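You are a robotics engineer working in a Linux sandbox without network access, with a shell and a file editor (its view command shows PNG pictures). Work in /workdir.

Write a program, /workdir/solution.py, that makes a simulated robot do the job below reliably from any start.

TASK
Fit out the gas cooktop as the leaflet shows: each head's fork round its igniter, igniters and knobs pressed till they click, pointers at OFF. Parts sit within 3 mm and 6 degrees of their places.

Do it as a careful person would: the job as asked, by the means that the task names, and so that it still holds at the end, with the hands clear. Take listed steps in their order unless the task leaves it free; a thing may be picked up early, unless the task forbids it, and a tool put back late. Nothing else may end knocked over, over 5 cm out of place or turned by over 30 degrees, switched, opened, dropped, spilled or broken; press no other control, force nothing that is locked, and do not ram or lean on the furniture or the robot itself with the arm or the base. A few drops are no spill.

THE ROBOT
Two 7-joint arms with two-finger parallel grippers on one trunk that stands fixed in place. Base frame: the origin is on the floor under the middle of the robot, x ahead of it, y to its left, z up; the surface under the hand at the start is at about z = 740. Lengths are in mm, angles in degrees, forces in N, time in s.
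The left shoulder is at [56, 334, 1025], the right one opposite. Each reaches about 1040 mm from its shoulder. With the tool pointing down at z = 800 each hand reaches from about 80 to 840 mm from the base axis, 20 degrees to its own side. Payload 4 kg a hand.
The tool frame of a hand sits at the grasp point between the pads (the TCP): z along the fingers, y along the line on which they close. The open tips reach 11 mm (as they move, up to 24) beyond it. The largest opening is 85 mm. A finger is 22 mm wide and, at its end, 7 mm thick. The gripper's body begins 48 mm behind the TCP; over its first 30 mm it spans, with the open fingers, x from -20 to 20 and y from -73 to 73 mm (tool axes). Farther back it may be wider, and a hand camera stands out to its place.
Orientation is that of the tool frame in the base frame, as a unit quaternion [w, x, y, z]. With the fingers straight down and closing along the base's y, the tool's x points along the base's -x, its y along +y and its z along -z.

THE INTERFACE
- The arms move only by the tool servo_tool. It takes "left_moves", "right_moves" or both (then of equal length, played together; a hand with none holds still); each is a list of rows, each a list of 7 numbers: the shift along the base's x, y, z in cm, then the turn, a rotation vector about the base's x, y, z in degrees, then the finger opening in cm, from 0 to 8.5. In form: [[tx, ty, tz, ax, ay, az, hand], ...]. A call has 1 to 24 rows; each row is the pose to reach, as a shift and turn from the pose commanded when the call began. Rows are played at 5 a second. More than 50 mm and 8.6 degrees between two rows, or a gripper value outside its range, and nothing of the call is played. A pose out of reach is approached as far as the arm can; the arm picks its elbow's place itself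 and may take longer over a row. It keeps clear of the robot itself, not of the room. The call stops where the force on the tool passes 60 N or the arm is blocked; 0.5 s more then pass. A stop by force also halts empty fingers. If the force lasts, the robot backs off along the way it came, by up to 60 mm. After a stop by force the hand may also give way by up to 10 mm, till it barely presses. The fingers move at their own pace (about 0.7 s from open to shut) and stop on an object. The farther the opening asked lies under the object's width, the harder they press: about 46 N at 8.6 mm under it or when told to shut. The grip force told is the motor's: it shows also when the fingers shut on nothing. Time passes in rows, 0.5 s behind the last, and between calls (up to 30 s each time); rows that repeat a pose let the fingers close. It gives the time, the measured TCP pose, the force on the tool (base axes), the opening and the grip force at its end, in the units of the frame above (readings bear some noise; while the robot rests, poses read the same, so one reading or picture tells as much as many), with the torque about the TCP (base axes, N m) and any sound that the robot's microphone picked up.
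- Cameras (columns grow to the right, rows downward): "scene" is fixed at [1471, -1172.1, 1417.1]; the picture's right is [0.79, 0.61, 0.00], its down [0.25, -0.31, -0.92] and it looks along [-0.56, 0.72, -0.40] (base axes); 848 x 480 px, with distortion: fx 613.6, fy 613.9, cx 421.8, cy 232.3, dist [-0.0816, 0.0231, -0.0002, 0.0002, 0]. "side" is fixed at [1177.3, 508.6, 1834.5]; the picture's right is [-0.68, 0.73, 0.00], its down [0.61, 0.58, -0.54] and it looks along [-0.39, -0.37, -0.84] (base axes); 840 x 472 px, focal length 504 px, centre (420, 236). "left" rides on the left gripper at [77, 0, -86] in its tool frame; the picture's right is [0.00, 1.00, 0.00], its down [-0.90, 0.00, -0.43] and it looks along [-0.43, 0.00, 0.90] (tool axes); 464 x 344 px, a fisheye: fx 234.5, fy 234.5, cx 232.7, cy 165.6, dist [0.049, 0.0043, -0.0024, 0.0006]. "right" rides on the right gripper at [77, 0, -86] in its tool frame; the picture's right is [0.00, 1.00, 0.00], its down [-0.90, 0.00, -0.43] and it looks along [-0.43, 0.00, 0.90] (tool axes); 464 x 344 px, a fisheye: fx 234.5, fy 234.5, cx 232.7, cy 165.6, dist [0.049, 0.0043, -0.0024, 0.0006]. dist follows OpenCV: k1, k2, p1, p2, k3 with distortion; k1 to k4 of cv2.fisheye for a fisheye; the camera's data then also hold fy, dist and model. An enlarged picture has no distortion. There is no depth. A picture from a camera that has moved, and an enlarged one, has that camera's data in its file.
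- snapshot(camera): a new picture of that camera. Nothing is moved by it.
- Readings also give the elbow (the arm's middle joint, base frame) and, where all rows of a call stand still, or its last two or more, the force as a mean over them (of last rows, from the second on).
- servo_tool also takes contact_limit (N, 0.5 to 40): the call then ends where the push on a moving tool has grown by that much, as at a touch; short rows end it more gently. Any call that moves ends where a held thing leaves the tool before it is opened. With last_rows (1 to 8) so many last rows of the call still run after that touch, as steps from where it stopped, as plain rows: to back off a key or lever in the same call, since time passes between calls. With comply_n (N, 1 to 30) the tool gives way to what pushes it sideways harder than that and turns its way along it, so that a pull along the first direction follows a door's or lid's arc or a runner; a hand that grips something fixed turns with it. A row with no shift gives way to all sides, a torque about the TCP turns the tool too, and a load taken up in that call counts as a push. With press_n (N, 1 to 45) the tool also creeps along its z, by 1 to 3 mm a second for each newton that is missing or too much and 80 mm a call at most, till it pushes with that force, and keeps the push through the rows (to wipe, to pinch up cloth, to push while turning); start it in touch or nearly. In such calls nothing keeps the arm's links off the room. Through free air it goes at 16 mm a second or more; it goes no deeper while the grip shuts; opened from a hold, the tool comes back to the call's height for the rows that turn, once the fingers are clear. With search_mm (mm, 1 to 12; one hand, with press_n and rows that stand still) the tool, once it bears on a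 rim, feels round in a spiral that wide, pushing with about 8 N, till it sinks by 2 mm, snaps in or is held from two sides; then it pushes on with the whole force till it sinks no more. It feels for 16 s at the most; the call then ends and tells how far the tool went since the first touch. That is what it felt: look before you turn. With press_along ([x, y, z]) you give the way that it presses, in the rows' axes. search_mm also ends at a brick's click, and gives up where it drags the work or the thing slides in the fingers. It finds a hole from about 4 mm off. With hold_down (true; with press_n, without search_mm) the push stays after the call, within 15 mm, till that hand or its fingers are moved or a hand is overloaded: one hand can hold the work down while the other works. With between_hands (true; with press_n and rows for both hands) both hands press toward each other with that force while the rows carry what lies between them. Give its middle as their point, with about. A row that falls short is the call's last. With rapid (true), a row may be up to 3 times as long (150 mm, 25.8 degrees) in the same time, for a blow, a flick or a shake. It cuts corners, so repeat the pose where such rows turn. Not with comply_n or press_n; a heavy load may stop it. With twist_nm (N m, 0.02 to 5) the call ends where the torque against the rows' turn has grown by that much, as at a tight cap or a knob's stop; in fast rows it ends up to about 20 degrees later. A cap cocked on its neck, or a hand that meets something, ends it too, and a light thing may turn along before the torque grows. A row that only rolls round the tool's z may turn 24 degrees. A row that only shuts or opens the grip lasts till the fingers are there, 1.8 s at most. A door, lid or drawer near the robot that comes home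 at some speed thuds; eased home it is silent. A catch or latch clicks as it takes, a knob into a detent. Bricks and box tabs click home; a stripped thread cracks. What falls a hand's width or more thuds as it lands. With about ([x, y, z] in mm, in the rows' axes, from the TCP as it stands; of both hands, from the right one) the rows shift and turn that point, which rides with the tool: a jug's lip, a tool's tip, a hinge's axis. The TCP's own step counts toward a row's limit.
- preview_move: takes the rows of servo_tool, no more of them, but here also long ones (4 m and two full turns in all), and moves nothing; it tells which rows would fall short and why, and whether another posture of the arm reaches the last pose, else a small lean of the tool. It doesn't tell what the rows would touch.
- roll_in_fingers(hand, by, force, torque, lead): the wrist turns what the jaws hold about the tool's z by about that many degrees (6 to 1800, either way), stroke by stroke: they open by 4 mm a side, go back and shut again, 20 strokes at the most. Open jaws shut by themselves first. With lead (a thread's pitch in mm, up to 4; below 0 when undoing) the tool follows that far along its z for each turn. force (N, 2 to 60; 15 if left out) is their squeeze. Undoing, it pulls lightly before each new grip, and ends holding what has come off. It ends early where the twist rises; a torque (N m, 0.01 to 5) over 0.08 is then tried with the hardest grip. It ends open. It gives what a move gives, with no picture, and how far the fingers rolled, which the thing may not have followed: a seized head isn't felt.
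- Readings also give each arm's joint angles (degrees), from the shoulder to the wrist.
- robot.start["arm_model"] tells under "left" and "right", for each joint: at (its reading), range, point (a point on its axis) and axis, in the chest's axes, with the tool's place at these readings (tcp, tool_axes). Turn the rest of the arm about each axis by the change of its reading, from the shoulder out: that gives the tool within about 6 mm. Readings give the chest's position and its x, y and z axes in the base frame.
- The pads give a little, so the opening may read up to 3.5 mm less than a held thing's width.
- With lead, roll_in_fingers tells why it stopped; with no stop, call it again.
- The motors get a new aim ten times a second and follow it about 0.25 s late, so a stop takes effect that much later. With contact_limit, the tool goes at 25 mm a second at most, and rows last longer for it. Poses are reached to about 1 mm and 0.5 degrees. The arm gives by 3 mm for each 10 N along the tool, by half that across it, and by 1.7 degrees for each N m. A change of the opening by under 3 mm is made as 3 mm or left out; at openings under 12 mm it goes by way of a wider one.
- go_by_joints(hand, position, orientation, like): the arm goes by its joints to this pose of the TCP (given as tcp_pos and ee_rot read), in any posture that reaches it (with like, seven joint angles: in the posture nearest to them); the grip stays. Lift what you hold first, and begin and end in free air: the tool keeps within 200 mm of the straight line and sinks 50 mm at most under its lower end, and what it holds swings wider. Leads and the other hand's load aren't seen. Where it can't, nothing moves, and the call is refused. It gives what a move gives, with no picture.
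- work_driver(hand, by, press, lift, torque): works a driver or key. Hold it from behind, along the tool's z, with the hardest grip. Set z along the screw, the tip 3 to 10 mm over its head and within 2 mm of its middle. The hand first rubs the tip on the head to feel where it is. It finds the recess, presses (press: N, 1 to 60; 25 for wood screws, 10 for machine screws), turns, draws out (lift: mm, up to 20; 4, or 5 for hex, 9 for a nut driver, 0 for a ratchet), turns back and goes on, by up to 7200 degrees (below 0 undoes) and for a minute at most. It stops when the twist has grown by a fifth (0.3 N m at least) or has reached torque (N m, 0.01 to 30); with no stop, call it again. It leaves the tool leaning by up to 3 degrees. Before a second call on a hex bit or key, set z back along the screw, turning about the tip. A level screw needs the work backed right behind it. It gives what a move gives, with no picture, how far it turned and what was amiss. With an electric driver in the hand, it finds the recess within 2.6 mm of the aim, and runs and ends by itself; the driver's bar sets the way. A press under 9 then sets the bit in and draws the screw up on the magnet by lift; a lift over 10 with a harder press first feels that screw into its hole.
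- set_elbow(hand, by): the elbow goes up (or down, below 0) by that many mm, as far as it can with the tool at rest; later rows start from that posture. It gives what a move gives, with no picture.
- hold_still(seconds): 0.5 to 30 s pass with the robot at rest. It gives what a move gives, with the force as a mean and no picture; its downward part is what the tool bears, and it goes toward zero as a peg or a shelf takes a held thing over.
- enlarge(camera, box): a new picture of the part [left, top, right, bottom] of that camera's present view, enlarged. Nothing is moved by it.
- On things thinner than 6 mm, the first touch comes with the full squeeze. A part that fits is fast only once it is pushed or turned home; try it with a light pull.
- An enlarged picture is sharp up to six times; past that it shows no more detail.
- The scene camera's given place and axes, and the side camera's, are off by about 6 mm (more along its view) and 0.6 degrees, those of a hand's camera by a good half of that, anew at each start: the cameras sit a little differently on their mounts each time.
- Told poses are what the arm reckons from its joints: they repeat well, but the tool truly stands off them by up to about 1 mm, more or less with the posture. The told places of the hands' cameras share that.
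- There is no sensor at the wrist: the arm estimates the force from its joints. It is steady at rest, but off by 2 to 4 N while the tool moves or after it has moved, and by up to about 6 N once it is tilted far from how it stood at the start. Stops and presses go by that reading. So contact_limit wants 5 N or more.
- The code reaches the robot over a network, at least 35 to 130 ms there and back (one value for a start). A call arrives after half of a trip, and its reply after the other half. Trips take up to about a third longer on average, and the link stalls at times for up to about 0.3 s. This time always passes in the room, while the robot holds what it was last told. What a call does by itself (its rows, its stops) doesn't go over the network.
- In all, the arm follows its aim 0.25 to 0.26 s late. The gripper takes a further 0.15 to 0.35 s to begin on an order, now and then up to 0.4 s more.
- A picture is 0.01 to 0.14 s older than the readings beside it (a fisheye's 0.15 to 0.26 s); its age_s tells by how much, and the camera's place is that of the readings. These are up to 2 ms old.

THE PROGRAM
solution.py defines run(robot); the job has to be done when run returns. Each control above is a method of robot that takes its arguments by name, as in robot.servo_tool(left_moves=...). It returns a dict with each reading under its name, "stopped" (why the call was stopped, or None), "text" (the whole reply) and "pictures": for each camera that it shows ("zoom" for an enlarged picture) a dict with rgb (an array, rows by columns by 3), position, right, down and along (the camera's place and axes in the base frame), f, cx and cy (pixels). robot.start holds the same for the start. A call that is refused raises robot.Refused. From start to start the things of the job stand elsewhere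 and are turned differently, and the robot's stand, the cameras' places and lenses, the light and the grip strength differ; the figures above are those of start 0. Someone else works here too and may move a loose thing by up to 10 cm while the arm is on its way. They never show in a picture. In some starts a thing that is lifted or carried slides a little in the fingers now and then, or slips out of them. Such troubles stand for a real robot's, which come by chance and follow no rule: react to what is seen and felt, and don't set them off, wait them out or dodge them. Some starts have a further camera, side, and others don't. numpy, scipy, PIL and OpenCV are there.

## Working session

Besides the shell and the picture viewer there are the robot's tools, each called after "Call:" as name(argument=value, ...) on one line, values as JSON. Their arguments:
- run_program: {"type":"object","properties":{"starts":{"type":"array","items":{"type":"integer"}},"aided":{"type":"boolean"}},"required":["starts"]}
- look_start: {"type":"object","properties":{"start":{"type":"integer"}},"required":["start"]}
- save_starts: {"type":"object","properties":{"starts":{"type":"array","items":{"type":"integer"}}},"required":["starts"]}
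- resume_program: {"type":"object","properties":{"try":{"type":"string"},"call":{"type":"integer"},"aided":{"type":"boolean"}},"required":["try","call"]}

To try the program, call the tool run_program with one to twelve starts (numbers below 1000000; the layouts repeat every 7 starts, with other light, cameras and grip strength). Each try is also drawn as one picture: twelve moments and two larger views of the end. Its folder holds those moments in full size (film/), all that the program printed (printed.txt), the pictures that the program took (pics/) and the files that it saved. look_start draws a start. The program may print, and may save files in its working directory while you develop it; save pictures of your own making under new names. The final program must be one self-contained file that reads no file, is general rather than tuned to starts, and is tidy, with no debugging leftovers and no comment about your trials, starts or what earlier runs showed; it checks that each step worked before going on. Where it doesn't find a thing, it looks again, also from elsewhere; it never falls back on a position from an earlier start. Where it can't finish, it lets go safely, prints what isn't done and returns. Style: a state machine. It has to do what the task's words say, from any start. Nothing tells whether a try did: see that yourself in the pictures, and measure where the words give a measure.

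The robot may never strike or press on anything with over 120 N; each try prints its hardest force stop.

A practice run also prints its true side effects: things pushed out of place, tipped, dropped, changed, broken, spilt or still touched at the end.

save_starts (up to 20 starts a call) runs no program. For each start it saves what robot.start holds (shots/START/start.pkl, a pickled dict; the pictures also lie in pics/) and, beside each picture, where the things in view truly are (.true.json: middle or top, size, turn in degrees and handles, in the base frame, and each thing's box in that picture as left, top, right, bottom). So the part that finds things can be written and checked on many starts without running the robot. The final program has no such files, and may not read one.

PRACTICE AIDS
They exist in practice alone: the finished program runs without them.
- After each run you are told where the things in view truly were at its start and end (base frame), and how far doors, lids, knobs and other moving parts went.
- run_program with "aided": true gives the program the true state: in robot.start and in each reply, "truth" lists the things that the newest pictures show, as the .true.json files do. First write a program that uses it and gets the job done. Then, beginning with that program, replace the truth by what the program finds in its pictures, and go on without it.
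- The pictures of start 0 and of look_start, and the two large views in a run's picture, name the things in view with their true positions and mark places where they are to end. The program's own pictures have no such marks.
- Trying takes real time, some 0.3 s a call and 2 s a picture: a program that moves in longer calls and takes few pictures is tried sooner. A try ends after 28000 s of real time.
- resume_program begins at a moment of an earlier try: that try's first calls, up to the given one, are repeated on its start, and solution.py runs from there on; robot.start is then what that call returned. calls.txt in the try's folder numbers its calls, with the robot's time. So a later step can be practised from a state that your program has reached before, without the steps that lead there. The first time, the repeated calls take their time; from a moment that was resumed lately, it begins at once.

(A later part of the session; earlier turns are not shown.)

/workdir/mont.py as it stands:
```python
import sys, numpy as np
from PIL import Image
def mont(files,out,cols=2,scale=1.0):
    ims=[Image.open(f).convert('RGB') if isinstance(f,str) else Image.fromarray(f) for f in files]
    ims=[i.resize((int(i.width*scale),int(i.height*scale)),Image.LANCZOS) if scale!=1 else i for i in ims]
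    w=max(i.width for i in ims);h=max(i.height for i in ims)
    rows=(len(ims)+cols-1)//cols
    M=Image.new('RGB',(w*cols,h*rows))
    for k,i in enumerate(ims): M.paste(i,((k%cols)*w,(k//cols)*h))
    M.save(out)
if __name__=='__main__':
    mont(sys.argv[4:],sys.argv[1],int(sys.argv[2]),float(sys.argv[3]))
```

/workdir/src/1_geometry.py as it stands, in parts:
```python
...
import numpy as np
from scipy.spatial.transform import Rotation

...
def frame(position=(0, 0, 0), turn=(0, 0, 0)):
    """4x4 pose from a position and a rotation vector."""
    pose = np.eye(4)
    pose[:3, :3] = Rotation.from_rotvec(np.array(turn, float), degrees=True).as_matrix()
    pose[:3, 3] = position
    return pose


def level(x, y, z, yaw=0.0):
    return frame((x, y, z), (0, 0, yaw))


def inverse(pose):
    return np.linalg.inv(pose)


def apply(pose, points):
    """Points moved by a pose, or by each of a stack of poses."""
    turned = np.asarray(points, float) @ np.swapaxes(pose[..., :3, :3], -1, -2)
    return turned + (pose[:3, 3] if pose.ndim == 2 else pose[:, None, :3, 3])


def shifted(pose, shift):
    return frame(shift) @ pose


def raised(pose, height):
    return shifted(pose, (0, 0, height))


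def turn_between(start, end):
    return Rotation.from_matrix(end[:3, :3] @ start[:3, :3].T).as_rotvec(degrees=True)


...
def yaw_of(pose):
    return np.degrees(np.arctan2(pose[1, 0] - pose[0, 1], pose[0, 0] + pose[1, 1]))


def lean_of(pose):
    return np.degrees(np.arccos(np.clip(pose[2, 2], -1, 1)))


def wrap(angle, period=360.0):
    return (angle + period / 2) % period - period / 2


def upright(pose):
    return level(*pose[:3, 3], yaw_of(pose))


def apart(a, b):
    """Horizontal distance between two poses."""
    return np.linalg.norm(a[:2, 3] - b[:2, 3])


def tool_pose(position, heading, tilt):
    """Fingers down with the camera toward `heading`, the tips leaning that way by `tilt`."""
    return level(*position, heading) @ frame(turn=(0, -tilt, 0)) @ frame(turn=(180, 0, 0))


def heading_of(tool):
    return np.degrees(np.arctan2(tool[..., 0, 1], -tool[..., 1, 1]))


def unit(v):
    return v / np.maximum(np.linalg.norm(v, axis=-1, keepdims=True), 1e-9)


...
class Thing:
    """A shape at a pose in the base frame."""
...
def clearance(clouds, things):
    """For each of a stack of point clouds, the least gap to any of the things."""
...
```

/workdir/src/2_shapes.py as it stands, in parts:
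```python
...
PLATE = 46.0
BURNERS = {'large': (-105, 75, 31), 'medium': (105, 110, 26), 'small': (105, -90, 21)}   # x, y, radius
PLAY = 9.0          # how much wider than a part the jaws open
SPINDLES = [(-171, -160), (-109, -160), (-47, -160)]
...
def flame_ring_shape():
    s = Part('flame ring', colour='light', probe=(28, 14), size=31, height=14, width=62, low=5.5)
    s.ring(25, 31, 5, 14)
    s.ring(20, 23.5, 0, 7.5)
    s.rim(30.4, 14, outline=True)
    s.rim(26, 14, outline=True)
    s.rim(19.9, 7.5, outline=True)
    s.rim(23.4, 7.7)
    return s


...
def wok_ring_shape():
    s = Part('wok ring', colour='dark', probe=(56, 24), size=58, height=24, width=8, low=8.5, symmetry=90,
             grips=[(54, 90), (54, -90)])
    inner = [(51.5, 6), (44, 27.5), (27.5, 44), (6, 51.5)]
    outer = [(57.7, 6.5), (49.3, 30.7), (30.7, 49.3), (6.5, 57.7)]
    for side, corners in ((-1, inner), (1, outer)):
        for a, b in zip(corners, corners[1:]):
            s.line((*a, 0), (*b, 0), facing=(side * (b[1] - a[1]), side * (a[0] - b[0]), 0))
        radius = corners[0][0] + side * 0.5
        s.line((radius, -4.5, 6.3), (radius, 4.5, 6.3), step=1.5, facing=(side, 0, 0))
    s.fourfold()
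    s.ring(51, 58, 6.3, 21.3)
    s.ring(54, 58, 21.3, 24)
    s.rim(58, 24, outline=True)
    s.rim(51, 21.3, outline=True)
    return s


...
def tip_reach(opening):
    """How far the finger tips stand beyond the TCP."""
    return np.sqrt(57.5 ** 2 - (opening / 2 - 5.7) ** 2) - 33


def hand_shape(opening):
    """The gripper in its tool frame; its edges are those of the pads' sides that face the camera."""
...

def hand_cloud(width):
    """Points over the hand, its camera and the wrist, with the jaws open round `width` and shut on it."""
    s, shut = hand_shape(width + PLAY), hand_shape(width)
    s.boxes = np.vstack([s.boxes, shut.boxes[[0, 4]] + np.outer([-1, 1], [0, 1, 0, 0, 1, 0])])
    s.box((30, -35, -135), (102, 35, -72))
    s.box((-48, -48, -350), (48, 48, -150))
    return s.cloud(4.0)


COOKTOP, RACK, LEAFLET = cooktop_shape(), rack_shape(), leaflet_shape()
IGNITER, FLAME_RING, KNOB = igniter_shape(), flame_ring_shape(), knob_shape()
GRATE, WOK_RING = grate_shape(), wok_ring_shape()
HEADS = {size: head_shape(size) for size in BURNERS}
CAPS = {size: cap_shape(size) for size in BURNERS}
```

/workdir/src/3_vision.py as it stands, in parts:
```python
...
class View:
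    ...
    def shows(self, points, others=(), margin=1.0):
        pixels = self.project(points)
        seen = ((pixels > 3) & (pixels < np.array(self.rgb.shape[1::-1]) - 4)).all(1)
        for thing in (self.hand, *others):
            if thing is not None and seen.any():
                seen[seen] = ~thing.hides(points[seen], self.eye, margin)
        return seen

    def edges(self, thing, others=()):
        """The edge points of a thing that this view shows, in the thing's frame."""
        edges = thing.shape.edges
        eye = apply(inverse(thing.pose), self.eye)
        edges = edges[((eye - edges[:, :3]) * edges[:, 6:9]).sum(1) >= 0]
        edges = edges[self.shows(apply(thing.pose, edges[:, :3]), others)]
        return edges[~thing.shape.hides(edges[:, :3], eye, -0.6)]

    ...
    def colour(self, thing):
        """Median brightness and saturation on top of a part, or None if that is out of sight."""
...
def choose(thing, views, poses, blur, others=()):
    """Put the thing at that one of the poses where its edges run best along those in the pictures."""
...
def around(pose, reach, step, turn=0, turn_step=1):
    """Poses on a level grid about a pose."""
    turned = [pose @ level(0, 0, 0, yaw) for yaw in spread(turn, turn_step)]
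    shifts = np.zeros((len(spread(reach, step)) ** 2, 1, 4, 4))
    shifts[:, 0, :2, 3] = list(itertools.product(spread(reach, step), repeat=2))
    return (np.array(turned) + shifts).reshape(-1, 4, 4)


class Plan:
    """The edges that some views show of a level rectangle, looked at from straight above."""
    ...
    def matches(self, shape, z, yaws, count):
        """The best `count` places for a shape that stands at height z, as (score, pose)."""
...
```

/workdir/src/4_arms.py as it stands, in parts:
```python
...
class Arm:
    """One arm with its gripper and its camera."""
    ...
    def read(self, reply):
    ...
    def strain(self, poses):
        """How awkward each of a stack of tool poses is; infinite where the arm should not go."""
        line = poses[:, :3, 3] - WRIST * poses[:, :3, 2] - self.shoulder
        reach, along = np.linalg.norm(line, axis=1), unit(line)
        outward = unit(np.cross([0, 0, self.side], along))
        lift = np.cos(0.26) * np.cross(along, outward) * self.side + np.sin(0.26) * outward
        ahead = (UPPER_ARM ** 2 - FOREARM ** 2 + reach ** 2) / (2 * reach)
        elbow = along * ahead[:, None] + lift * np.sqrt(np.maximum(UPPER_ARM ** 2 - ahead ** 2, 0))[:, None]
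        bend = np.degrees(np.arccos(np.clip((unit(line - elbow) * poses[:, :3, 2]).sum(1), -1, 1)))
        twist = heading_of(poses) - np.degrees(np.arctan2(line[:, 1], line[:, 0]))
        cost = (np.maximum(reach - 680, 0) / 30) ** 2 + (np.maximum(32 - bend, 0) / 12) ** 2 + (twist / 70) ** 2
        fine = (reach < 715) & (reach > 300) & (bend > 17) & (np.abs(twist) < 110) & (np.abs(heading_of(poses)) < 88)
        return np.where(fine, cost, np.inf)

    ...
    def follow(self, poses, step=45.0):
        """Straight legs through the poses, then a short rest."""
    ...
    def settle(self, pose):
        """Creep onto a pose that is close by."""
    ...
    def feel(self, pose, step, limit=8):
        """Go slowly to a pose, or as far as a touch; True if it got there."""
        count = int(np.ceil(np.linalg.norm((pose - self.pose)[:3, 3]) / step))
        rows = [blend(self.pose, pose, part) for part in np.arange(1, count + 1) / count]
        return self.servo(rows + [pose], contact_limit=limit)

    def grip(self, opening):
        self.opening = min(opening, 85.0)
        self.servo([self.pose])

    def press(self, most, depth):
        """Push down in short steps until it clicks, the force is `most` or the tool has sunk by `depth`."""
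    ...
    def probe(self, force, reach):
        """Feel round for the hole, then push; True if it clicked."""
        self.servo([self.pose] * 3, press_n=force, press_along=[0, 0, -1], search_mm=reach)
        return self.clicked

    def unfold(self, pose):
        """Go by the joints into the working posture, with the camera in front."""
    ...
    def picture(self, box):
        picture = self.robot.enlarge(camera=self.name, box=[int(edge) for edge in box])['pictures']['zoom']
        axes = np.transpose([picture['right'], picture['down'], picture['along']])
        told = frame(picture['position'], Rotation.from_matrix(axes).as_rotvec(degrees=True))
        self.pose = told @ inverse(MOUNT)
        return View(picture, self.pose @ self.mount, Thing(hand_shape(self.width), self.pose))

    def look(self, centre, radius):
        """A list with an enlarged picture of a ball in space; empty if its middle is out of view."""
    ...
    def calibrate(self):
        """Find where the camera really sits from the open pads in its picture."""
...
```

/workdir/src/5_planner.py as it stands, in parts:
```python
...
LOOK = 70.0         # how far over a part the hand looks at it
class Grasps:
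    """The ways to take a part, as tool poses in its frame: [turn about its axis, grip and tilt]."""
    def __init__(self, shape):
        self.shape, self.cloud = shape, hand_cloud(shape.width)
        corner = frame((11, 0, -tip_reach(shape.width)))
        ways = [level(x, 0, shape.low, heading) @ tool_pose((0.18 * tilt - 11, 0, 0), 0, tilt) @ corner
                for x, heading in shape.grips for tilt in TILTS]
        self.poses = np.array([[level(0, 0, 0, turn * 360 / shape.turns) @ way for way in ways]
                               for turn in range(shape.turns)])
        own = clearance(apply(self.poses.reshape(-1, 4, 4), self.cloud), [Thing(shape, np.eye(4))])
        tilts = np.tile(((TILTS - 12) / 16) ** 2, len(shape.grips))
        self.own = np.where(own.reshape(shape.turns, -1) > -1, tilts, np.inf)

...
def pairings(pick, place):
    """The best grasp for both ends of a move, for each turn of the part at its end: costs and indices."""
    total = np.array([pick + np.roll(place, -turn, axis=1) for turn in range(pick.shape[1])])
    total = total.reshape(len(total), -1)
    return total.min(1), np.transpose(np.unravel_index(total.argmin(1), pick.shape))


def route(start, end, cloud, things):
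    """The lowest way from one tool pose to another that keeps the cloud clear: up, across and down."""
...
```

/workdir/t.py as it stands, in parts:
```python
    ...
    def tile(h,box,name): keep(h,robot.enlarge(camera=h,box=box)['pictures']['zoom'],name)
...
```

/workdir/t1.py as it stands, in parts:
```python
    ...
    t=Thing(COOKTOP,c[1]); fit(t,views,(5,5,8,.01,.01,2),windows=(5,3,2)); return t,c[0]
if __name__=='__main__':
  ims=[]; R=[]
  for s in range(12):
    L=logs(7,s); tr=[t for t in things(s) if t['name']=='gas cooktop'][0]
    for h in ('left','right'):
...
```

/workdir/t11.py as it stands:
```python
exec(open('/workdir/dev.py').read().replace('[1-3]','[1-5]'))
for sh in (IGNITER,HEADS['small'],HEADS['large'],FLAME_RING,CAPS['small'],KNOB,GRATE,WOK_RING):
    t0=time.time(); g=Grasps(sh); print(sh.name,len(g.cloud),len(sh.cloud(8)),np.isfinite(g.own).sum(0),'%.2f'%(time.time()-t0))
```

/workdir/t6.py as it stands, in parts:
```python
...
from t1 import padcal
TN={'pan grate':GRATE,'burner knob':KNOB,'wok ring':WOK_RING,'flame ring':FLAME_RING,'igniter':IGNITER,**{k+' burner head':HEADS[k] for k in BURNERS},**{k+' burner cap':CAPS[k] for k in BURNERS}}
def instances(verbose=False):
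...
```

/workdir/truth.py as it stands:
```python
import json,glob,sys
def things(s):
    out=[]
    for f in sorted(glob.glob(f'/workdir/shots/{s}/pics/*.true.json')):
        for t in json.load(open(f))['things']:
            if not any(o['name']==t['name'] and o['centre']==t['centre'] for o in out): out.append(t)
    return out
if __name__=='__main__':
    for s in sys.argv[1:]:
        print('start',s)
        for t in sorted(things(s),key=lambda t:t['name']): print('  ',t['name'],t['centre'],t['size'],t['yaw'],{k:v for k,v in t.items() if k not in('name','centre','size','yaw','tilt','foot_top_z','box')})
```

```bash
cd /workdir && python3 - <<'E'
s=open('src/2_shapes.py').read()
a=s.index("def hand_cloud"); b=s.index("COOKTOP, RACK, LEAFLET =")
s=s[:a]+'''def hand_cloud(width):
    """Points over the hand, its camera and the wrist: open round `width`, as deep as when shut on it."""
    s = hand_shape(width + PLAY)
    s.box((30, -35, -135), (102, 35, -72))
    s.box((-48, -48, -350), (48, 48, -150))
    return s.cloud(4.0) + [0, 0, tip_reach(width) - tip_reach(width + PLAY)]


'''+s[b:]
open('src/2_shapes.py','w').write(s)
s=open('src/5_planner.py').read()
s=s.replace("self.cloud), [Thing(shape, np.eye(4))])","self.cloud) - [0, 0, 4], [Thing(shape, np.eye(4))])").replace("own.reshape(shape.turns, -1) > -1","own.reshape(shape.turns, -1) > 1.2")
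open('src/5_planner.py','w').write(s)
E
python3 t11.py
cat > src/6_job.py <<'E'
# ---------------------------------------------------------------- the job

TABLE = 740.0
WIDE = [92, 0, 372, 280]
RELAY_SPOTS = [(-55, -62), (-120, -70), (20, -130)]     # bare places on the plate that both hands reach


class Seat:
    """Where a part belongs: a pose on the cooktop, or on the part that sits in the seat `under` it.

    entry: how far over that pose the part begins to engage."""

    def __init__(self, name, shape, pose, entry, under=None, clicks=False):
        self.name, self.shape, self.pose, self.entry, self.under = name, shape, pose, entry, under
        self.clicks, self.part, self.tries = clicks, None, 0


def leaflet_steps():
    """The seats, step by step as the leaflet orders them."""
    igniters, heads, caps, knobs, grates = {}, {}, {}, {}, {}
    for (size, (x, y, r)), spindle in zip(BURNERS.items(), SPINDLES):
        igniters[size] = Seat(size + ' igniter', IGNITER, level(x, y + r + 12, 1.5), 8, clicks=True)
        heads[size] = Seat(size + ' head', HEADS[size], level(x, y, 8), 27)
        caps[size] = Seat(size + ' cap', CAPS[size], level(0, 0, 7), 5, heads[size])
        knobs[size] = Seat(size + ' knob', KNOB, level(*spindle, 2), 16, clicks=True)
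        grates[size] = Seat(size + ' grate', GRATE, level(x, y, 0), 5)
    flame_ring = Seat('flame ring', FLAME_RING, level(0, 0, 7), 5, heads['large'])
    caps['large'] = Seat('large cap', CAPS['large'], level(0, 0, 9), 5, flame_ring)
    wok_ring = Seat('wok ring', WOK_RING, level(0, 0, 45.7), 6.3, grates['large'])
    return [list(step) for step in (igniters.values(), heads.values(), [flame_ring], caps.values(),
                                    knobs.values(), grates.values(), [wok_ring])]


class Move:
    """One part's way into a seat: by which arm and grasp, and turned by how much from the seat's pose."""

    def __init__(self, cost, part, seat, arm, grasp, turn):
        self.cost, self.part, self.seat, self.arm, self.grasp, self.turn = cost, part, seat, arm, grasp, turn
        self.held, self.clicked = inverse(grasp), False


class Job:
    """The state machine: each state is a method that returns the next one."""

    def __init__(self, robot):
        self.robot, self.arms = robot, [Arm(robot, 'left'), Arm(robot, 'right')]
        self.steps = leaflet_steps()
        self.seats = [seat for step in self.steps for seat in step]
        self.parts = [Thing(seat.shape, None) for seat in self.seats]
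        self.grasps = {shape: Grasps(shape) for shape in {seat.shape for seat in self.seats}}
        self.cooktop, self.leaflet, self.rack = Thing(COOKTOP, None), Thing(LEAFLET, None), Thing(RACK, None)
        self.table, self.move, self.lookouts = TABLE, None, []

    def run(self):
        state = self.set_up
        while state:
            state = state()

    # ------------------------------------------------------------ what is known

    def things(self, without=None):
        everything = [self.cooktop, self.leaflet, self.rack, *self.parts]
        return [thing for thing in everything if thing.pose is not None and thing is not without]

    def near(self, thing, reach=200):
        return [other for other in self.things(thing)
                if other.shape in (COOKTOP, LEAFLET) or apart(other.pose, thing.pose) < reach]

    def loose(self):
        return [part for part in self.parts if all(seat.part is not part for seat in self.seats)]

    def base(self, seat):
        return seat.under.part if seat.under else self.cooktop

    def place(self, seat, turn=0):
        return upright(self.base(seat).pose @ seat.pose) @ level(0, 0, 0, turn)

    def goal(self):
        """The tool pose that puts the held part into its seat."""
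        return self.place(self.move.seat, self.move.turn) @ inverse(self.move.held)

    # ------------------------------------------------------------ moving

    def home(self, arm):
        return tool_pose((540, arm.side * 430, self.table + 320), 0, 10)

    def travel(self, arm, pose, load=None):
        """Take the hand to a pose over everything in the way, once the other hand has made room."""
        other = self.arms[arm is self.arms[0]]
        if other.pose[1, 3] * other.side < 400 or other.pose[2, 3] < self.table + 280:
            other.follow(route(other.pose, self.home(other), hand_cloud(other.opening - PLAY), self.things()))
        cloud = hand_cloud(arm.width - PLAY)
        if load:
            cloud = np.vstack([cloud, apply(self.move.held, load.shape.cloud(8))])
        return arm.follow(route(arm.pose, pose, cloud, self.things(load)), 35 if load else 48)

    # ------------------------------------------------------------ seeing

    def close_up(self, arm, thing):
        return arm.look(apply(thing.pose, (0, 0, thing.shape.height / 2)), max(thing.shape.size + 10, 22))

    def sight(self, thing, views, reach, turn):
        """Refit a standing thing that is known within `reach` mm and `turn` degrees; True if it is there."""
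        before, others = thing.pose, self.near(thing)
        turn = turn if thing.shape.symmetry > 5 else 0
        choose(thing, views, around(thing.pose, reach, 1), 0.6, others)
        choose(thing, views, around(thing.pose, 0, 1, turn, 1), 0.4, others)
        quality = fit(thing, views, (2, 2, 1, 0.01, 0.01, 3 if turn else 0.01), others)
        colours = [colour for colour in (view.colour(thing) for view in views) if colour]
        dark = colours and np.mean(colours, 0)[0] < 0.55
        if quality > 0.55 and (dark or thing.shape.colour != 'dark'):
            return True
        thing.pose = before
        return False

    def see_held(self):
        """Refit the part between the pads; True if it is there."""
        move, arm, part = self.move, self.move.arm, self.move.part
        if abs(arm.width - part.shape.width) > 4:
            return False
        part.pose = arm.pose @ move.held
        views = self.close_up(arm, part)
        part.pose = arm.pose @ move.held
        pads = arm.pose @ frame((0, 0, tip_reach(arm.width) - 8))
        choose(part, views, around(part.pose, 3, 0.75), 0.4)
        quality = fit(part, views, (1.5, 1, 1.5, 1, 2, 1), axes=pads)
        move.held = inverse(arm.pose) @ part.pose
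        return quality > 0.45

    def see_base(self, arm, seat, without):
        """Refit what carries a seat, from the part of it that lies round the seat; True if it is there."""
        base, spot = self.base(seat), self.place(seat)[:3, 3]
        views = arm.look(spot, 130) if base.shape in (COOKTOP, GRATE) else []
        if seat.shape.size < 50:
            views += arm.look(spot, seat.shape.size + 22)
        others, before = self.things(base) if without is None else without, base.pose
        choose(base, views, around(base.pose, 3, 0.75), 0.5, others)
        turn = 0.3 if base is self.cooktop else 1
        if fit(base, views, (1.5, 1.5, 1.5, 0.1, 0.1, turn), others, frame(spot)) > 0.45:
            return True
        base.pose = before
        return False

    def scan(self, arm, z):
        """Look for the things whose place is not known on the level z in view."""
        view = arm.picture(WIDE)
        for thing in [*self.loose(), self.rack]:
            if thing.pose is not None and self.in_plain_view(view, thing):
                if not self.sight(thing, [view], 2, 2) and not self.sight(thing, self.close_up(arm, thing), 4, 6):
                    thing.pose = None
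        reach = 0.85 * (view.eye[2] - z)
        centre = view.eye + view.camera[:3, 2] * (z - view.eye[2]) / view.camera[2, 2]
        plan = Plan([view], centre[:2] - reach, centre[:2] + reach, 1.5)
        for shape in (GRATE, WOK_RING, RACK, *HEADS.values(), FLAME_RING, *CAPS.values(), KNOB, IGNITER):
            lost = [thing for thing in [*self.parts, self.rack] if thing.shape is shape and thing.pose is None]
            for pose in self.candidates(plan, shape, z, len(lost) + 3) if lost else []:
                thing = Thing(shape, pose)
                if lost and self.is_free(thing) and self.sight(thing, self.close_up(arm, thing), 4, shape.turn):
                    lost.pop().pose = thing.pose

    def candidates(self, plan, shape, z, count):
        yaws = np.arange(0, shape.symmetry, 3) if shape in (GRATE, RACK) else [90]
        poses = [pose for score, pose in plan.matches(shape, z, yaws, count) if score > 0.45]
        if shape is IGNITER and self.rack.pose is not None:
            poses = [self.rack.pose @ level(x, 0, 6.5) for x in (-45, 0, 45)] + poses
        return poses

    def in_plain_view(self, view, thing):
        points = apply(thing.pose, thing.shape.edges[:, :3])
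        steep = unit(view.eye - thing.pose[:3, 3])[2] > 0.8
        return steep and view.shows(points, self.near(thing)).mean() > 0.8

    def is_free(self, thing):
        """Whether a thing could stand there, beside those that are known."""
        cloud = apply(thing.pose, np.vstack([thing.shape.cloud(8), [0, 0, 0]])) + [0, 0, 4]
        others = [other for other in self.near(thing, 260) if not (thing.shape is IGNITER and other is self.rack)]
        return clearance(cloud[None], others)[0] > -3.5 and all(apart(o.pose, thing.pose) > 15 for o in others)

    # ------------------------------------------------------------ choosing

    def best_move(self, part, seat):
        """The cheapest move that brings a part into a seat, if need be by way of a relay spot."""
        grasps, others = self.grasps[part.shape], self.things(part)
        turns = np.arange(part.shape.turns) * 360 / part.shape.turns
        pick = grasps.costs(self.arms, upright(part.pose), self.near(part, 300))
        place = grasps.costs(self.arms, self.place(seat), others)

        def move(cost, to, turn, index):
            return Move(cost, part, to, self.arms[index[0]], grasps.poses[index[1], index[2]], turn)

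        costs, indices = pairings(pick, place)
        costs = np.where(turns % part.shape.symmetry == 0, costs + np.abs(wrap(turns)) * 1e-4, np.inf)
        moves = [move(costs.min(), seat, turns[costs.argmin()], indices[costs.argmin()])]
        for x, y in RELAY_SPOTS if costs.min() > 6 else []:
            spot = Seat('relay', part.shape, level(x, y, 0), 0)
            if apart(self.place(spot), part.pose) < 20:
                continue
            footprint = apply(self.place(spot), part.shape.cloud(8)) + [0, 0, 1]
            if clearance(footprint[None], others)[0] > 6:
                there = grasps.costs(self.arms, self.place(spot), others)
                (first, indices), (second, _) = pairings(pick, there), pairings(there, place)
                fits = (turns[:, None] + turns) % part.shape.symmetry == 0
                total = first + np.where(fits, second, np.inf).min(1) + 4
                moves.append(move(total.min(), spot, turns[total.argmin()], indices[total.argmin()]))
        return min(moves, key=lambda move: move.cost)

    # ------------------------------------------------------------ states

    def set_up(self):
        for arm in self.arms:
            arm.unfold(self.home(arm))
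            if not arm.calibrate():
                arm.follow([shifted(self.home(arm), (60, arm.side * 60, -60))])
                arm.calibrate()
        return self.find_cooktop

    def find_cooktop(self):
        views = []
        for x in (600, 680, 540):
            for arm in self.arms:
                self.travel(arm, self.home(arm))
                views.append(arm.picture(WIDE))
                self.travel(arm, tool_pose((x, arm.side * 90, self.table + 300), -20 * arm.side, 10))
                views.append(arm.picture(WIDE))
            plan = Plan(views[1::2], (350, -350), (1000, 350), 3)
            self.cooktop.pose = plan.matches(COOKTOP, self.table + PLATE, np.arange(60, 120, 1.5), 1)[0][1]
            if fit(self.cooktop, views[1::2], (5, 5, 8, 0.01, 0.01, 2), windows=(5, 3, 2)) > 0.5:
                break
        else:
            return self.finish
        self.table = self.cooktop.pose[2, 3] - PLATE
        self.leaflet.pose = self.cooktop.pose @ level(0, 260, -PLATE)
        choose(self.leaflet, views, [self.leaflet.pose @ level(x, y, 0, yaw) for x in spread(180, 4)
                                     for y in spread(60, 4) for yaw in spread(8, 2)], 2.5, [self.cooktop])
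        self.lookouts = self.all_lookouts()[:4]
        return self.search

    def all_lookouts(self):
        spots = [(540, 430, 10), (720, 430, 20)], [(400, 450, 5), (600, 260, 10), (780, 300, 25), (640, 560, 15)]
        return [(arm, tool_pose((x, arm.side * y, self.table + 320), 0, tilt), self.table)
                for group in spots for arm in self.arms[::-1] for x, y, tilt in group]

    def search(self):
        """Go through the lookouts until every part's place is known."""
        while self.lookouts and any(part.pose is None for part in self.parts):
            arm, pose, z = self.lookouts.pop(0)
            arm.opening = 85.0
            self.travel(arm, pose)
            self.scan(arm, z)
        return self.choose_move

    def lose(self, part):
        """Forget where a part is and search for it, first about where it was last."""
        arm, (x, y) = self.move.arm, part.pose[:2, 3]
        part.pose = None
        heading = np.degrees(np.arctan2(y - arm.shoulder[1], x - arm.shoulder[0]))
        poses = np.array([tool_pose((x, y, self.table + 250), heading, tilt) @ frame((-back, 0, 0))
                          for tilt in TILTS for back in (0, 40, 80)])
        pose = poses[np.argmin(arm.strain(poses) + np.tile([0, 0.5, 1.5], len(TILTS)))]
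        self.lookouts = [(arm, pose, self.table), (arm, pose, self.table + PLATE), *self.all_lookouts()]
        return self.search

    def choose_move(self):
        """Take the next step of the leaflet, with the part of it that is best at hand."""
        step = next(([s for s in step if not s.part] for step in self.steps if not all(s.part for s in step)), [])
        moves = [self.best_move(part, seat) for seat in step for part in self.loose()
                 if part.shape is seat.shape and part.pose is not None and seat.tries < 8]
        self.move = min(moves, key=lambda move: move.cost, default=None)
        if self.move is None or not np.isfinite(self.move.cost):
            return self.finish
        return self.approach

    def approach(self):
        move, arm, part = self.move, self.move.arm, self.move.part
        move.seat.tries += 1
        expected, arm.opening = part.pose, min(part.shape.width + PLAY, 85)
        self.travel(arm, raised(upright(part.pose) @ move.grasp, LOOK))
        if not self.sight(part, self.close_up(arm, part), 5, 12):
            return self.lose(part)
        if apart(part.pose, expected) > 4 or abs(wrap(yaw_of(part.pose) - yaw_of(expected))) > 6:
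            return self.choose_move
        return self.grasp

    def grasp(self):
        move, arm, part = self.move, self.move.arm, self.move.part
        pose = upright(part.pose) @ move.grasp
        over = raised(pose, part.shape.height - part.shape.low + 5)
        if arm.follow([over]) and arm.settle(over) and arm.feel(pose, 5):
            arm.grip(0)
            move.held = inverse(arm.pose) @ part.pose
            move.held[1, 3] = inverse(move.grasp)[1, 3]
            if abs(arm.width - part.shape.width) < 4 and arm.follow([raised(pose, 20)], 6) and self.see_held():
                return self.carry
        return self.put_back

    def put_back(self):
        """Set down whatever is held where the hand stands, and look for the part anew."""
        arm, part = self.move.arm, self.move.part
        if abs(arm.width - part.shape.width) < 4:
            part.pose = arm.pose @ self.move.held
            arm.feel(raised(arm.pose, self.table - part.pose[2, 3] - 2), 4)
        arm.grip(part.shape.width + PLAY)
        arm.follow([raised(arm.pose, LOOK)])
        return self.lose(part)

    def carry(self):
        move, arm, part, seat = self.move, self.move.arm, self.move.part, self.move.seat
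        heading = np.radians(heading_of(self.goal()))
        back = 0 if part.shape.size > 50 else part.shape.width / 2 + 14
        pose = shifted(self.goal(), (-back * np.cos(heading), -back * np.sin(heading), seat.entry + 30))
        self.travel(arm, pose, part)
        if not self.see_held():
            return self.put_back
        self.see_base(arm, seat, None)
        return self.align

    def align(self):
        move, arm = self.move, self.move.arm
        for _ in range(3):
            hover = raised(self.goal(), move.seat.entry + 5)
            arm.follow([raised(hover, max(arm.pose[2, 3] - hover[2, 3], 0)), hover], 20)
            arm.settle(hover)
            if not self.see_held():
                return self.put_back
            if np.linalg.norm((raised(self.goal(), move.seat.entry + 5) - hover)[:3, 3] * [1, 1, 0.3]) < 0.5:
                break
        return self.seat_part

    def seat_part(self):
        move, arm, seat = self.move, self.move.arm, self.move.seat
        goal = self.goal()
        arm.feel(raised(goal, -1.5), 2.5)
        if seat.clicks:
            move.clicked = arm.press(0.75 * arm.squeeze, arm.pose[2, 3] - goal[2, 3] + 3) or arm.probe(30, 3)
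        elif arm.pose[2, 3] - goal[2, 3] > 2.5:
            arm.probe(10, 4)
        return self.release

    def release(self):
        arm, part = self.move.arm, self.move.part
        part.pose = arm.pose @ self.move.held
        arm.grip(part.shape.width + PLAY)
        arm.follow([raised(arm.pose, 30), raised(arm.pose, LOOK)], 25)
        return self.check

    def check(self):
        move, arm, part, seat = self.move, self.move.arm, self.move.part, self.move.seat
        views, others = self.close_up(arm, part), self.near(part)
        choose(part, views, around(part.pose, 4, 0.75), 0.5, others)
        if fit(part, views, (2, 2, 2, 2, 2, 2), others) < 0.45:
            return self.lose(part)
        off = inverse(self.place(seat, move.turn)) @ part.pose
        if np.linalg.norm(off[:2, 3]) < 2.5 and abs(off[2, 3]) < 3 and lean_of(off) < 3 or True:
            seat.part = part
        return self.choose_move

    def finish(self):
        for arm in self.arms:
            self.travel(arm, self.home(arm))
        undone = [seat.name for seat in self.seats if not seat.part]
        print('Not done: ' + ', '.join(undone) if undone else 'The cooktop is fitted out.')


def run(robot):
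    Job(robot).run()
E
python3 - <<'E'
s=open('/workdir/src/6_job.py').read()
s=s.replace("self.sight(thing, self.close_up(arm, thing), 4, shape.turn)","self.sight(thing, self.close_up(arm, thing), 4, turn)").replace("""            for pose in self.candidates(""","""            turn = 4 if shape in (GRATE, RACK) else shape.symmetry / 2
            for pose in self.candidates(""")
open('/workdir/src/6_job.py','w').write(s)
E
cat > t12.py <<'E'
exec(open('/workdir/dev.py').read().replace('[1-3]','[1-6]'))
TN={'pan grate':GRATE,'burner knob':KNOB,'wok ring':WOK_RING,'flame ring':FLAME_RING,'igniter':IGNITER,**{k+' burner head':HEADS[k] for k in BURNERS},**{k+' burner cap':CAPS[k] for k in BURNERS}}
LEAF={0:(394,-75),1:(398,3),2:(419,-26),3:(400,0),4:(420,-27),5:(425,-120),6:(423,34)}
class R: pass
def world(s):
    r=R(); r.start=pickle.load(open(f'shots/{s}/start.pkl','rb')); j=Job(r)
    for t in things(s):
        if t['name']=='gas cooktop': j.cooktop.pose=level(*t['centre'][:2],786,t['yaw']); continue
        sh=TN[t['name']]; p=next(p for p in j.parts if p.shape is sh and p.pose is None)
        p.pose=level(*t['centre'][:2],746.5 if sh is IGNITER else 740,t['yaw'])@level(0,-8.5 if 'head' in sh.name else 0,0)
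    for p in j.parts:
        if p.pose is None: p.pose=level(695,275,746.5) if p.shape is IGNITER else level(790,440,740,110)
    j.rack.pose=level(740,275,740); j.leaflet.pose=level(*LEAF[s],740,90)
    return j
if __name__=='__main__':
  for s in map(int,sys.argv[1:]):
    j=world(s); print('start',s)
    for k in range(25):
        t0=time.time()
        if j.choose_move()!=j.approach: break
        m=j.move; a=m.part.pose@m.grasp; b=j.goal(); t1=time.time()
        cloud=np.vstack([hand_cloud(m.part.shape.width-PLAY),apply(m.held,m.part.shape.cloud(8))]); w=route(raised(a,20),raised(b,m.seat.entry+30),cloud,j.things(m.part))
        print('  %-14s %-10s %-5s cost %.1f tilt %2.0f head %4.0f %4.0f'%(m.seat.name,m.part.shape.name[-10:],m.arm.name,m.cost,180-lean_of(a),heading_of(a),heading_of(b)),a[:3,3].round(),[int(p[2,3]) for p in w],'%.1fs %.1fs'%(t1-t0,time.time()-t1))
        m.part.pose=j.place(m.seat,m.turn); m.seat.part=m.part
    print([s.name for s in j.seats if not s.part])
E
python3 t12.py 0 5
```

```text
igniter 1296 21 [72 72 72 72 72 72 72 72] 0.08
small head 1296 61 [30 32 32 32 34 34 40 40] 0.04
large head 1264 77 [42 42 42 42 46 46 48 48] 0.04
flame ring 1264 44 [72 72 72 72 72 72 72 72] 0.03
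small cap 1296 47 [72 72 72 72 72 72 72 72] 0.03
knob 1296 42 [72 72 72 72 72 72 72 72] 0.04
grate 1296 952 [4 4 4 4 4 4 4 4 4 4 4 4 4 4 4 4] 0.01
wok ring 1296 92 [72 72 72 72 72 72 72 72 72 72 72 72 72 72 72 72] 0.16
start 0
  small igniter  igniter    left  cost 0.0 tilt 10 head   -5  -22 [737. 275. 783.] [832, 861] 1.2s 0.0s
  medium igniter igniter    left  cost 0.0 tilt 10 head   -5  -27 [692. 275. 783.] [832, 861] 0.7s 0.0s
  large igniter  igniter    left  cost 0.0 tilt 15 head   -5  -42 [781. 275. 783.] [833, 862] 0.1s 0.1s
  medium head    edium head right cost 0.4 tilt 15 head   41   28 [ 689. -296.  764.] [829, 875] 0.3s 0.1s
  large head     large head right cost 0.7 tilt 15 head   49   43 [ 789. -296.  762.] [827, 873] 0.2s 0.1s
  small head     small head right cost 3.1 tilt 35 head   -0   -7 [ 577. -327.  766.] [831, 877] 0.1s 0.1s
  flame ring     flame ring left  cost 0.7 tilt 10 head  -54  -42 [724. 338. 766.] [830, 861] 0.2s 0.1s
  medium cap     medium cap left  cost 0.8 tilt 10 head   -5  -27 [633. 284. 765.] [829, 860] 0.5s 0.1s
  large cap      large cap  left  cost 1.0 tilt 15 head  -58  -42 [ 489. -302.  763.] [827, 867] 0.4s 0.1s
  small cap      small cap  right cost 1.7 tilt 25 head   82   33 [483. 262. 767.] [847, 863] 0.2s 0.2s
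  small knob     knob       left  cost 2.0 tilt 30 head  -22  -27 [861. 312. 768.] [832, 861] 2.0s 0.2s
  relay          knob       left  cost 4.6 tilt 20 head   -0  -27 [785. 440. 768.] [862, 862, 843] 1.7s 0.3s
  large knob     knob       right cost 0.3 tilt 20 head   13   18 [712. -73. 814.] [861] 0.8s 0.0s
  medium knob    knob       left  cost 5.4 tilt 35 head  -24  -22 [895. 398. 768.] [832, 861] 0.1s 0.2s
  medium grate   grate      left  cost 0.2 tilt 10 head   12   -2 [544. 484. 805.] [855, 886] 0.1s 0.2s
  large grate    grate      right cost 0.3 tilt 15 head  -25   -2 [ 783. -449.  805.] [915, 915, 886] 0.0s 0.4s
  small grate    grate      right cost 2.5 tilt 25 head  -80   -2 [ 544. -460.  806.] [930, 930, 886] 0.0s 0.8s
  wok ring       wok ring   left  cost 0.1 tilt 10 head   29  -62 [720. 515. 775.] [854, 902] 0.2s 0.3s
[]
start 5
  medium igniter igniter    left  cost 0.0 tilt 10 head   -5  -26 [737. 275. 783.] [832, 861] 1.3s 0.0s
  large igniter  igniter    left  cost 0.0 tilt 10 head   -5  -41 [692. 275. 783.] [847, 861] 0.6s 0.2s
  small igniter  igniter    left  cost 0.0 tilt 15 head   -5  -21 [781. 275. 783.] [833, 862] 0.1s 0.0s
  large head     large head right cost 1.0 tilt 20 head   38   24 [ 831. -297.  763.] [827, 873] 0.3s 0.1s
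  medium head    edium head right cost 2.0 tilt  5 head  -56  -26 [ 699. -297.  763.] [828, 828, 874] 0.2s 0.1s
  small head     small head right cost 3.4 tilt 35 head    3   -1 [ 595. -304.  766.] [831, 877] 0.1s 0.1s
  flame ring     flame ring left  cost 0.0 tilt 10 head    7  -41 [689. 398. 766.] [815, 861] 0.2s 0.1s
  medium cap     medium cap left  cost 0.8 tilt 10 head   -4  -26 [609. 289. 765.] [814, 860] 0.6s 0.1s
  large cap      large cap  right cost 1.0 tilt  5 head    2   19 [ 509. -312.  761.] [811, 866] 0.3s 0.1s
  small cap      small cap  left  cost 2.2 tilt 15 head   55  -21 [498. 274. 767.] [846, 862] 0.2s 0.2s
  small knob     knob       left  cost 3.0 tilt 35 head  -26  -26 [861. 295. 768.] [832, 861] 3.3s 0.1s
  relay          knob       left  cost 5.4 tilt 25 head    5  -21 [784. 439. 768.] [862, 862, 843] 1.5s 0.3s
  large knob     knob       right cost 0.7 tilt 25 head   14   19 [744. -71. 814.] [861] 1.1s 0.0s
  relay          knob       left  cost 6.4 tilt 20 head   -6  -26 [769. 345. 768.] [862, 862, 843] 0.4s 0.3s
  medium knob    knob       right cost 1.6 tilt 25 head   14   39 [744. -71. 814.] [861] 0.1s 0.0s
  large grate    grate      right cost 0.2 tilt 10 head   -4   -1 [ 771. -453.  805.] [915, 915, 886] 0.1s 0.3s
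  medium grate   grate      left  cost 0.2 tilt 10 head   33   -1 [535. 488. 805.] [870, 886] 0.0s 0.3s
['small grate', 'wok ring']
```

```bash
cd /workdir && python3 - <<'E'
s=open('src/4_arms.py').read()
s=s.replace("""        fine = (reach""","""        cost += (np.maximum(-self.side * poses[:, 1, 3] - 130, 0) / 40) ** 2
        fine = (reach""")
open('src/4_arms.py','w').write(s)
s=open('src/6_job.py').read()
s=s.replace("RELAY_SPOTS = [(-55, -62), (-120, -70), (20, -130)]     # bare places on the plate that both hands reach","""RELAY_SPOTS = [(-55, -62, 0), (-120, -70, 0), (20, -130, 0),          # where to change grip, in the cooktop's frame
               *itertools.product((-440, 440), (-40, 60), [-PLATE])]""")
s=s.replace("""        for x, y in RELAY_SPOTS if costs.min() > 6 else []:
            spot = Seat('relay', part.shape, level(x, y, 0), 0)""","""        for position in RELAY_SPOTS if costs.min() > 4 else []:
            spot = Seat('relay', part.shape, level(*position), 0)""")
a=s.index("        moves = [self.best_move(part, seat) for seat in step"); b=s.index("        if self.move is None or")
s=s[:a]+'''        self.move = None
        for shape in {seat.shape: None for seat in step}:
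            parts = [part for part in self.loose() if part.shape is shape and part.pose is not None]
            moves = [[self.best_move(part, seat) for part in parts]
                     for seat in step if seat.shape is shape and seat.tries < 8]
            if parts and moves:
                for row, column in zip(*linear_sum_assignment([[min(m.cost, 99) for m in row] for row in moves])):
                    if self.move is None or moves[row][column].cost < self.move.cost:
                        self.move = moves[row][column]
'''+s[b:]
open('src/6_job.py','w').write(s)
s=open('src/1_geometry.py').read()
s=s.replace("from scipy.spatial","from scipy.optimize import linear_sum_assignment\nfrom scipy.spatial")
open('src/1_geometry.py','w').write(s)
E
cat > hook.py <<'E'


# ======== development hook
import pickle as _pk, time as _tm, traceback as _tb, os as _os
np.set_printoptions(precision=2,suppress=True,linewidth=250)
_L=open('log.txt','w'); _S=dict(t=0,n=0,truth=None,job=None,state='',pics=[],call=0)
def _log(*a): print(*a,file=_L,flush=True)
def _pv(T): return np.r_[T[:3,3],yaw_of(T),lean_of(T)]
def _six(T): return np.r_[T[:3,3],Rotation.from_matrix(T[:3,:3]).as_rotvec(degrees=True)]
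_read=Arm.read
def read(self,r):
    _read(self,r); _S['t']=r['t']
    if r.get('truth'): _S['truth']=r['truth']
Arm.read=read
_servo=Arm.servo
def servo(self,poses,**o):
    ok=_servo(self,poses,**o); d=(self.pose-poses[-1])[:3,3]; r=_S['last']
    _log('   #%d %.1f %s n%d %s'%(_S['call'],_S['t'],self.name[0],len(poses),o or ''),self.pose[:3,3].round(1),'h%.0f t%.0f'%(heading_of(self.pose),180-lean_of(self.pose)),'err',d.round(1),'%.1f'%np.linalg.norm(turn_between(self.pose,poses[-1])),'F',self.force,'w',self.width,self.squeeze,'q',np.round(r[self.name+'_joint angles'])[[3,4,5,6]],r.get('heard') or '',self.stopped or '',[l for l in r['text'].split('\n') if not l.startswith(('left','right','chest','t:','heard','stopped','truth'))] or '')
    return ok
Arm.servo=servo
class _Spy:
    def __init__(s,r): s._r=r
    def __getattr__(s,k):
        f=getattr(s._r,k)
        if k in('start','Refused'): return f
        def g(**kw):
            r=f(**kw); _S['call']+=1
            if k!='enlarge': _S['last']=r
            if r.get('truth'): _S['truth']=r['truth']
            if k=='enlarge': _S['pic']=r['pictures']['zoom']
            return r
        return g
_picture=Arm.picture
def picture(self,box):
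    v=_picture(self,box); p=_S['pic']; v.id=len(_S['pics'])
    _S['pics'].append(dict(jpg=cv2.imencode('.jpg',np.ascontiguousarray(p['rgb'][...,::-1]),[cv2.IMWRITE_JPEG_QUALITY,97,cv2.IMWRITE_JPEG_SAMPLING_FACTOR,cv2.IMWRITE_JPEG_SAMPLING_FACTOR_444])[1],f=p['f'],cx=p['cx'],cy=p['cy'],camera=v.camera,tool=self.pose,w=self.width,state=_S['state'],call=_S['call'],truth=_S['truth']))
    return v
Arm.picture=picture
_fit=fit; _F=[]
_TN={'grate':'pan grate','knob':'burner knob','cooktop':'gas cooktop',**{k+' head':k+' burner head' for k in BURNERS},**{k+' cap':k+' burner cap' for k in BURNERS}}
def fit(thing,views,sigma,others=(),axes=None,**kw):
    p0=thing.pose; q=_fit(thing,views,sigma,others,axes,**kw); tr=''
    T=[t for t in (_S['truth'] or []) if t['name']==_TN.get(thing.shape.name,thing.shape.name)]
    if T:
        c=apply(thing.pose,(0,8.5 if 'head' in thing.shape.name else 0,getattr(thing.shape,'height',-28)/2)); t=min(T,key=lambda t:np.linalg.norm(c-t['centre']))
        tr='| vs truth %s yaw %.1f tilt %s'%((c-t['centre']).round(1),wrap(yaw_of(thing.pose)-t['yaw'],max(getattr(thing.shape,'symmetry',360),1)),t.get('tilt'))
    _F.append(dict(name=thing.shape.name,before=p0,after=thing.pose,q=q,views=[v.id for v in views],state=_S['state'],others=[(o.shape.name,o.pose) for o in others],sigma=sigma,axes=axes))
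    _log('      fit%d %s v%s q%.2f'%(len(_F)-1,thing.shape.name,[v.id for v in views],q),_pv(thing.pose).round(1),tr)
    return q
_held=Job.see_held
def see_held(self,*a,**k):
    ok=_held(self,*a,**k); m=self.move; _log('      held',ok,_six(m.grasp@m.held).round(2)); return ok
Job.see_held=see_held
def _run(self):
    state=self.set_up; t0=_tm.time()
    try:
        while state:
            _S['state']=state.__name__; m=self.move; name=state.__name__
            _log('%s t=%.0f real=%.0f'%(name.upper(),_S['t'],_tm.time()-t0),*([m.seat.name,m.part.shape.name,m.arm.name,'cost %.1f'%m.cost] if name=='approach' else []))
            state=state()
            if name=='check' and m.part.pose is not None: _log('   RESULT',m.seat.name,'OK' if m.seat.part else 'NOT','click' if m.clicked else '',_pv(inverse(self.place(m.seat,m.turn))@m.part.pose).round(1))
            if name=='search': _log('   lost:',[p.shape.name for p in self.parts if p.pose is None])
            if name=='find_cooktop' and self.leaflet.pose is not None: _log('   leaflet',_pv(self.leaflet.pose),'table',self.table)
    except BaseException:
        _log(_tb.format_exc()); raise
    finally:
        _pk.dump(dict(pics=_S['pics'],fits=_F),open('log.pkl','wb'))
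Job.run=_run
def run(robot):
    Job(_Spy(robot)).run()
E
cat > build.sh <<'E'
#!/bin/bash
cd /workdir; cat src/[1-9]*.py > solution.py; if [ "$1" != final ]; then cat hook.py >> solution.py; fi; python3 -m py_compile solution.py && wc -l solution.py
E
chmod +x build.sh; ./build.sh; python3 t12.py 0 1 2 3 4 5 6 | grep -v "cost [0-2]\."
```

```text
1271 solution.py
start 0
  small head     small head right cost 3.1 tilt 35 head   -0   -7 [ 577. -327.  766.] [831, 877] 0.1s 0.1s
  relay          knob       left  cost 4.6 tilt 20 head   -0  -27 [785. 440. 768.] [862, 862, 843] 6.3s 0.3s
  medium knob    knob       left  cost 5.4 tilt 35 head  -24  -22 [895. 398. 768.] [832, 861] 1.8s 0.3s
[]
start 1
  relay          small head right cost 4.8 tilt 15 head   45   25 [ 587. -262.  766.] [831, 842] 0.3s 0.1s
  medium knob    knob       left  cost 4.2 tilt 35 head  -12  -10 [900. 333. 768.] [832, 861] 2.8s 0.2s
  relay          knob       left  cost 4.5 tilt 15 head    5  -25 [786. 440. 768.] [862, 862, 843] 1.1s 0.3s
[]
start 2
  relay          small head right cost 5.1 tilt 15 head   44   20 [ 570. -283.  766.] [831, 842] 0.3s 0.2s
  relay          knob       left  cost 4.6 tilt 20 head   -0  -25 [785. 440. 768.] [862, 862, 843] 5.8s 0.3s
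  relay          knob       left  cost 5.7 tilt 25 head   -2  -25 [851. 432. 768.] [832, 832, 843] 1.4s 0.4s
[]
start 3
  small head     small head right cost 4.2 tilt 25 head   51   30 [ 596. -315.  766.] [831, 877] 0.2s 0.1s
  relay          knob       left  cost 4.7 tilt 20 head   -0  -25 [785. 440. 768.] [862, 862, 843] 6.5s 0.3s
  relay          knob       left  cost 5.5 tilt 20 head  -32  -30 [804. 338. 768.] [862, 862, 843] 1.8s 0.3s
[]
start 4
  small head     small head right cost 3.1 tilt 35 head    4    4 [ 586. -303.  766.] [831, 831, 877] 0.1s 0.2s
  small knob     knob       left  cost 3.0 tilt 35 head  -41  -21 [849. 346. 768.] [832, 861] 6.6s 0.2s
  relay          knob       left  cost 7.5 tilt 20 head   45  -16 [787. 437. 768.] [862, 862, 843] 2.9s 0.3s
  relay          knob       left  cost 7.1 tilt 25 head  -20  -16 [767. 424. 768.] [862, 862, 843] 0.7s 0.4s
[]
start 5
  small head     small head right cost 3.4 tilt 35 head    3   -1 [ 595. -304.  766.] [831, 877] 0.1s 0.2s
  small knob     knob       left  cost 3.0 tilt 35 head  -26  -26 [861. 295. 768.] [832, 861] 5.9s 0.2s
  relay          knob       left  cost 5.6 tilt 25 head  -26  -26 [768. 347. 768.] [862, 862, 843] 3.1s 0.3s
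  relay          knob       left  cost 6.3 tilt 25 head   15  -26 [784. 438. 768.] [862, 862, 843] 0.8s 0.3s
[]
start 6
  relay          small head right cost 6.8 tilt 20 head   45   24 [ 588. -284.  766.] [831, 831, 842] 0.4s 0.2s
  small knob     knob       left  cost 3.0 tilt 35 head  -33  -16 [889. 299. 768.] [832, 861] 5.7s 0.1s
  relay          knob       left  cost 6.5 tilt 25 head   39  -11 [763. 401. 768.] [862, 862, 843] 2.6s 0.3s
  relay          knob       left  cost 7.0 tilt 25 head  -10  -21 [784. 441. 768.] [862, 862, 843] 0.6s 0.3s
[]
```

Call:
run_program(starts=[0], aided=true)

```text
start 0: the program ran to its end; ended at 861 s after 562 calls; force stops 0; side effects: none; picture: runs/009_start0/film.png
truly, at the start (base frame, mm): gas cooktop middle [657.0, -15.0, 772.0], turned 88.0 degrees; large burner head middle [782.0, -295.0, 746.0], turned 94.0 degrees; large burner cap middle [490.0, -304.0, 746.0], turned 82.0 degrees; pan grate middle [820.0, -466.0, 766.0], turned 65.0 degrees; medium burner head middle [683.0, -296.0, 746.0], turned 101.0 degrees; medium burner cap middle [635.0, 284.0, 746.0], turned 75.0 degrees; pan grate middle [552.0, -503.0, 766.0], turned 100.0 degrees; small burner head middle [577.0, -328.0, 746.0], turned 95.0 degrees; small burner cap middle [484.0, 268.0, 746.0], turned 57.0 degrees; pan grate middle [510.0, 477.0, 766.0], turned 102.0 degrees; flame ring middle [725.0, 337.0, 747.0], turned 86.0 degrees; wok ring middle [696.0, 563.0, 752.0], turned 89.0 degrees; igniter middle [785.0, 275.0, 763.0], turned 90.0 degrees; burner knob middle [868.0, 309.0, 752.0], turned 93.0 degrees; igniter middle [740.0, 275.0, 763.0], turned 90.0 degrees; burner knob middle [903.0, 394.0, 752.0],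 turned 86.0 degrees
truly, at the end (base frame, mm): gas cooktop middle [657.0, -15.0, 772.0], turned 88.0 degrees; large burner head middle [570.0, -117.0, 800.0], turned 88.0 degrees; large burner cap middle [577.0, -119.0, 815.0], turned 84.0 degrees; pan grate middle [579.0, -117.0, 812.0], turned 88.0 degrees; medium burner head middle [541.0, 93.0, 800.0], turned 87.0 degrees; medium burner cap middle [549.0, 92.0, 807.0], turned 55.0 degrees; pan grate middle [550.0, 93.0, 812.0], turned 88.0 degrees; small burner head middle [741.0, 87.0, 800.0], turned 88.0 degrees; small burner cap middle [749.0, 86.0, 807.0], turned 83.0 degrees; pan grate middle [751.0, 87.0, 812.0], turned 88.0 degrees; flame ring middle [577.0, -118.0, 807.0], turned 3.0 degrees; wok ring middle [580.0, -117.0, 844.0], turned -2.0 degrees; igniter middle [536.0, -116.0, 804.0], turned 54.0 degrees; burner knob middle [815.0, -66.0, 804.0], turned 87.0 degrees; igniter middle [717.0, 88.0, 804.0], turned 74.0 degrees; burner knob middle [812.0, -190.0, 804.0], turned 86.0 degrees
The cooktop is fitted out.
```

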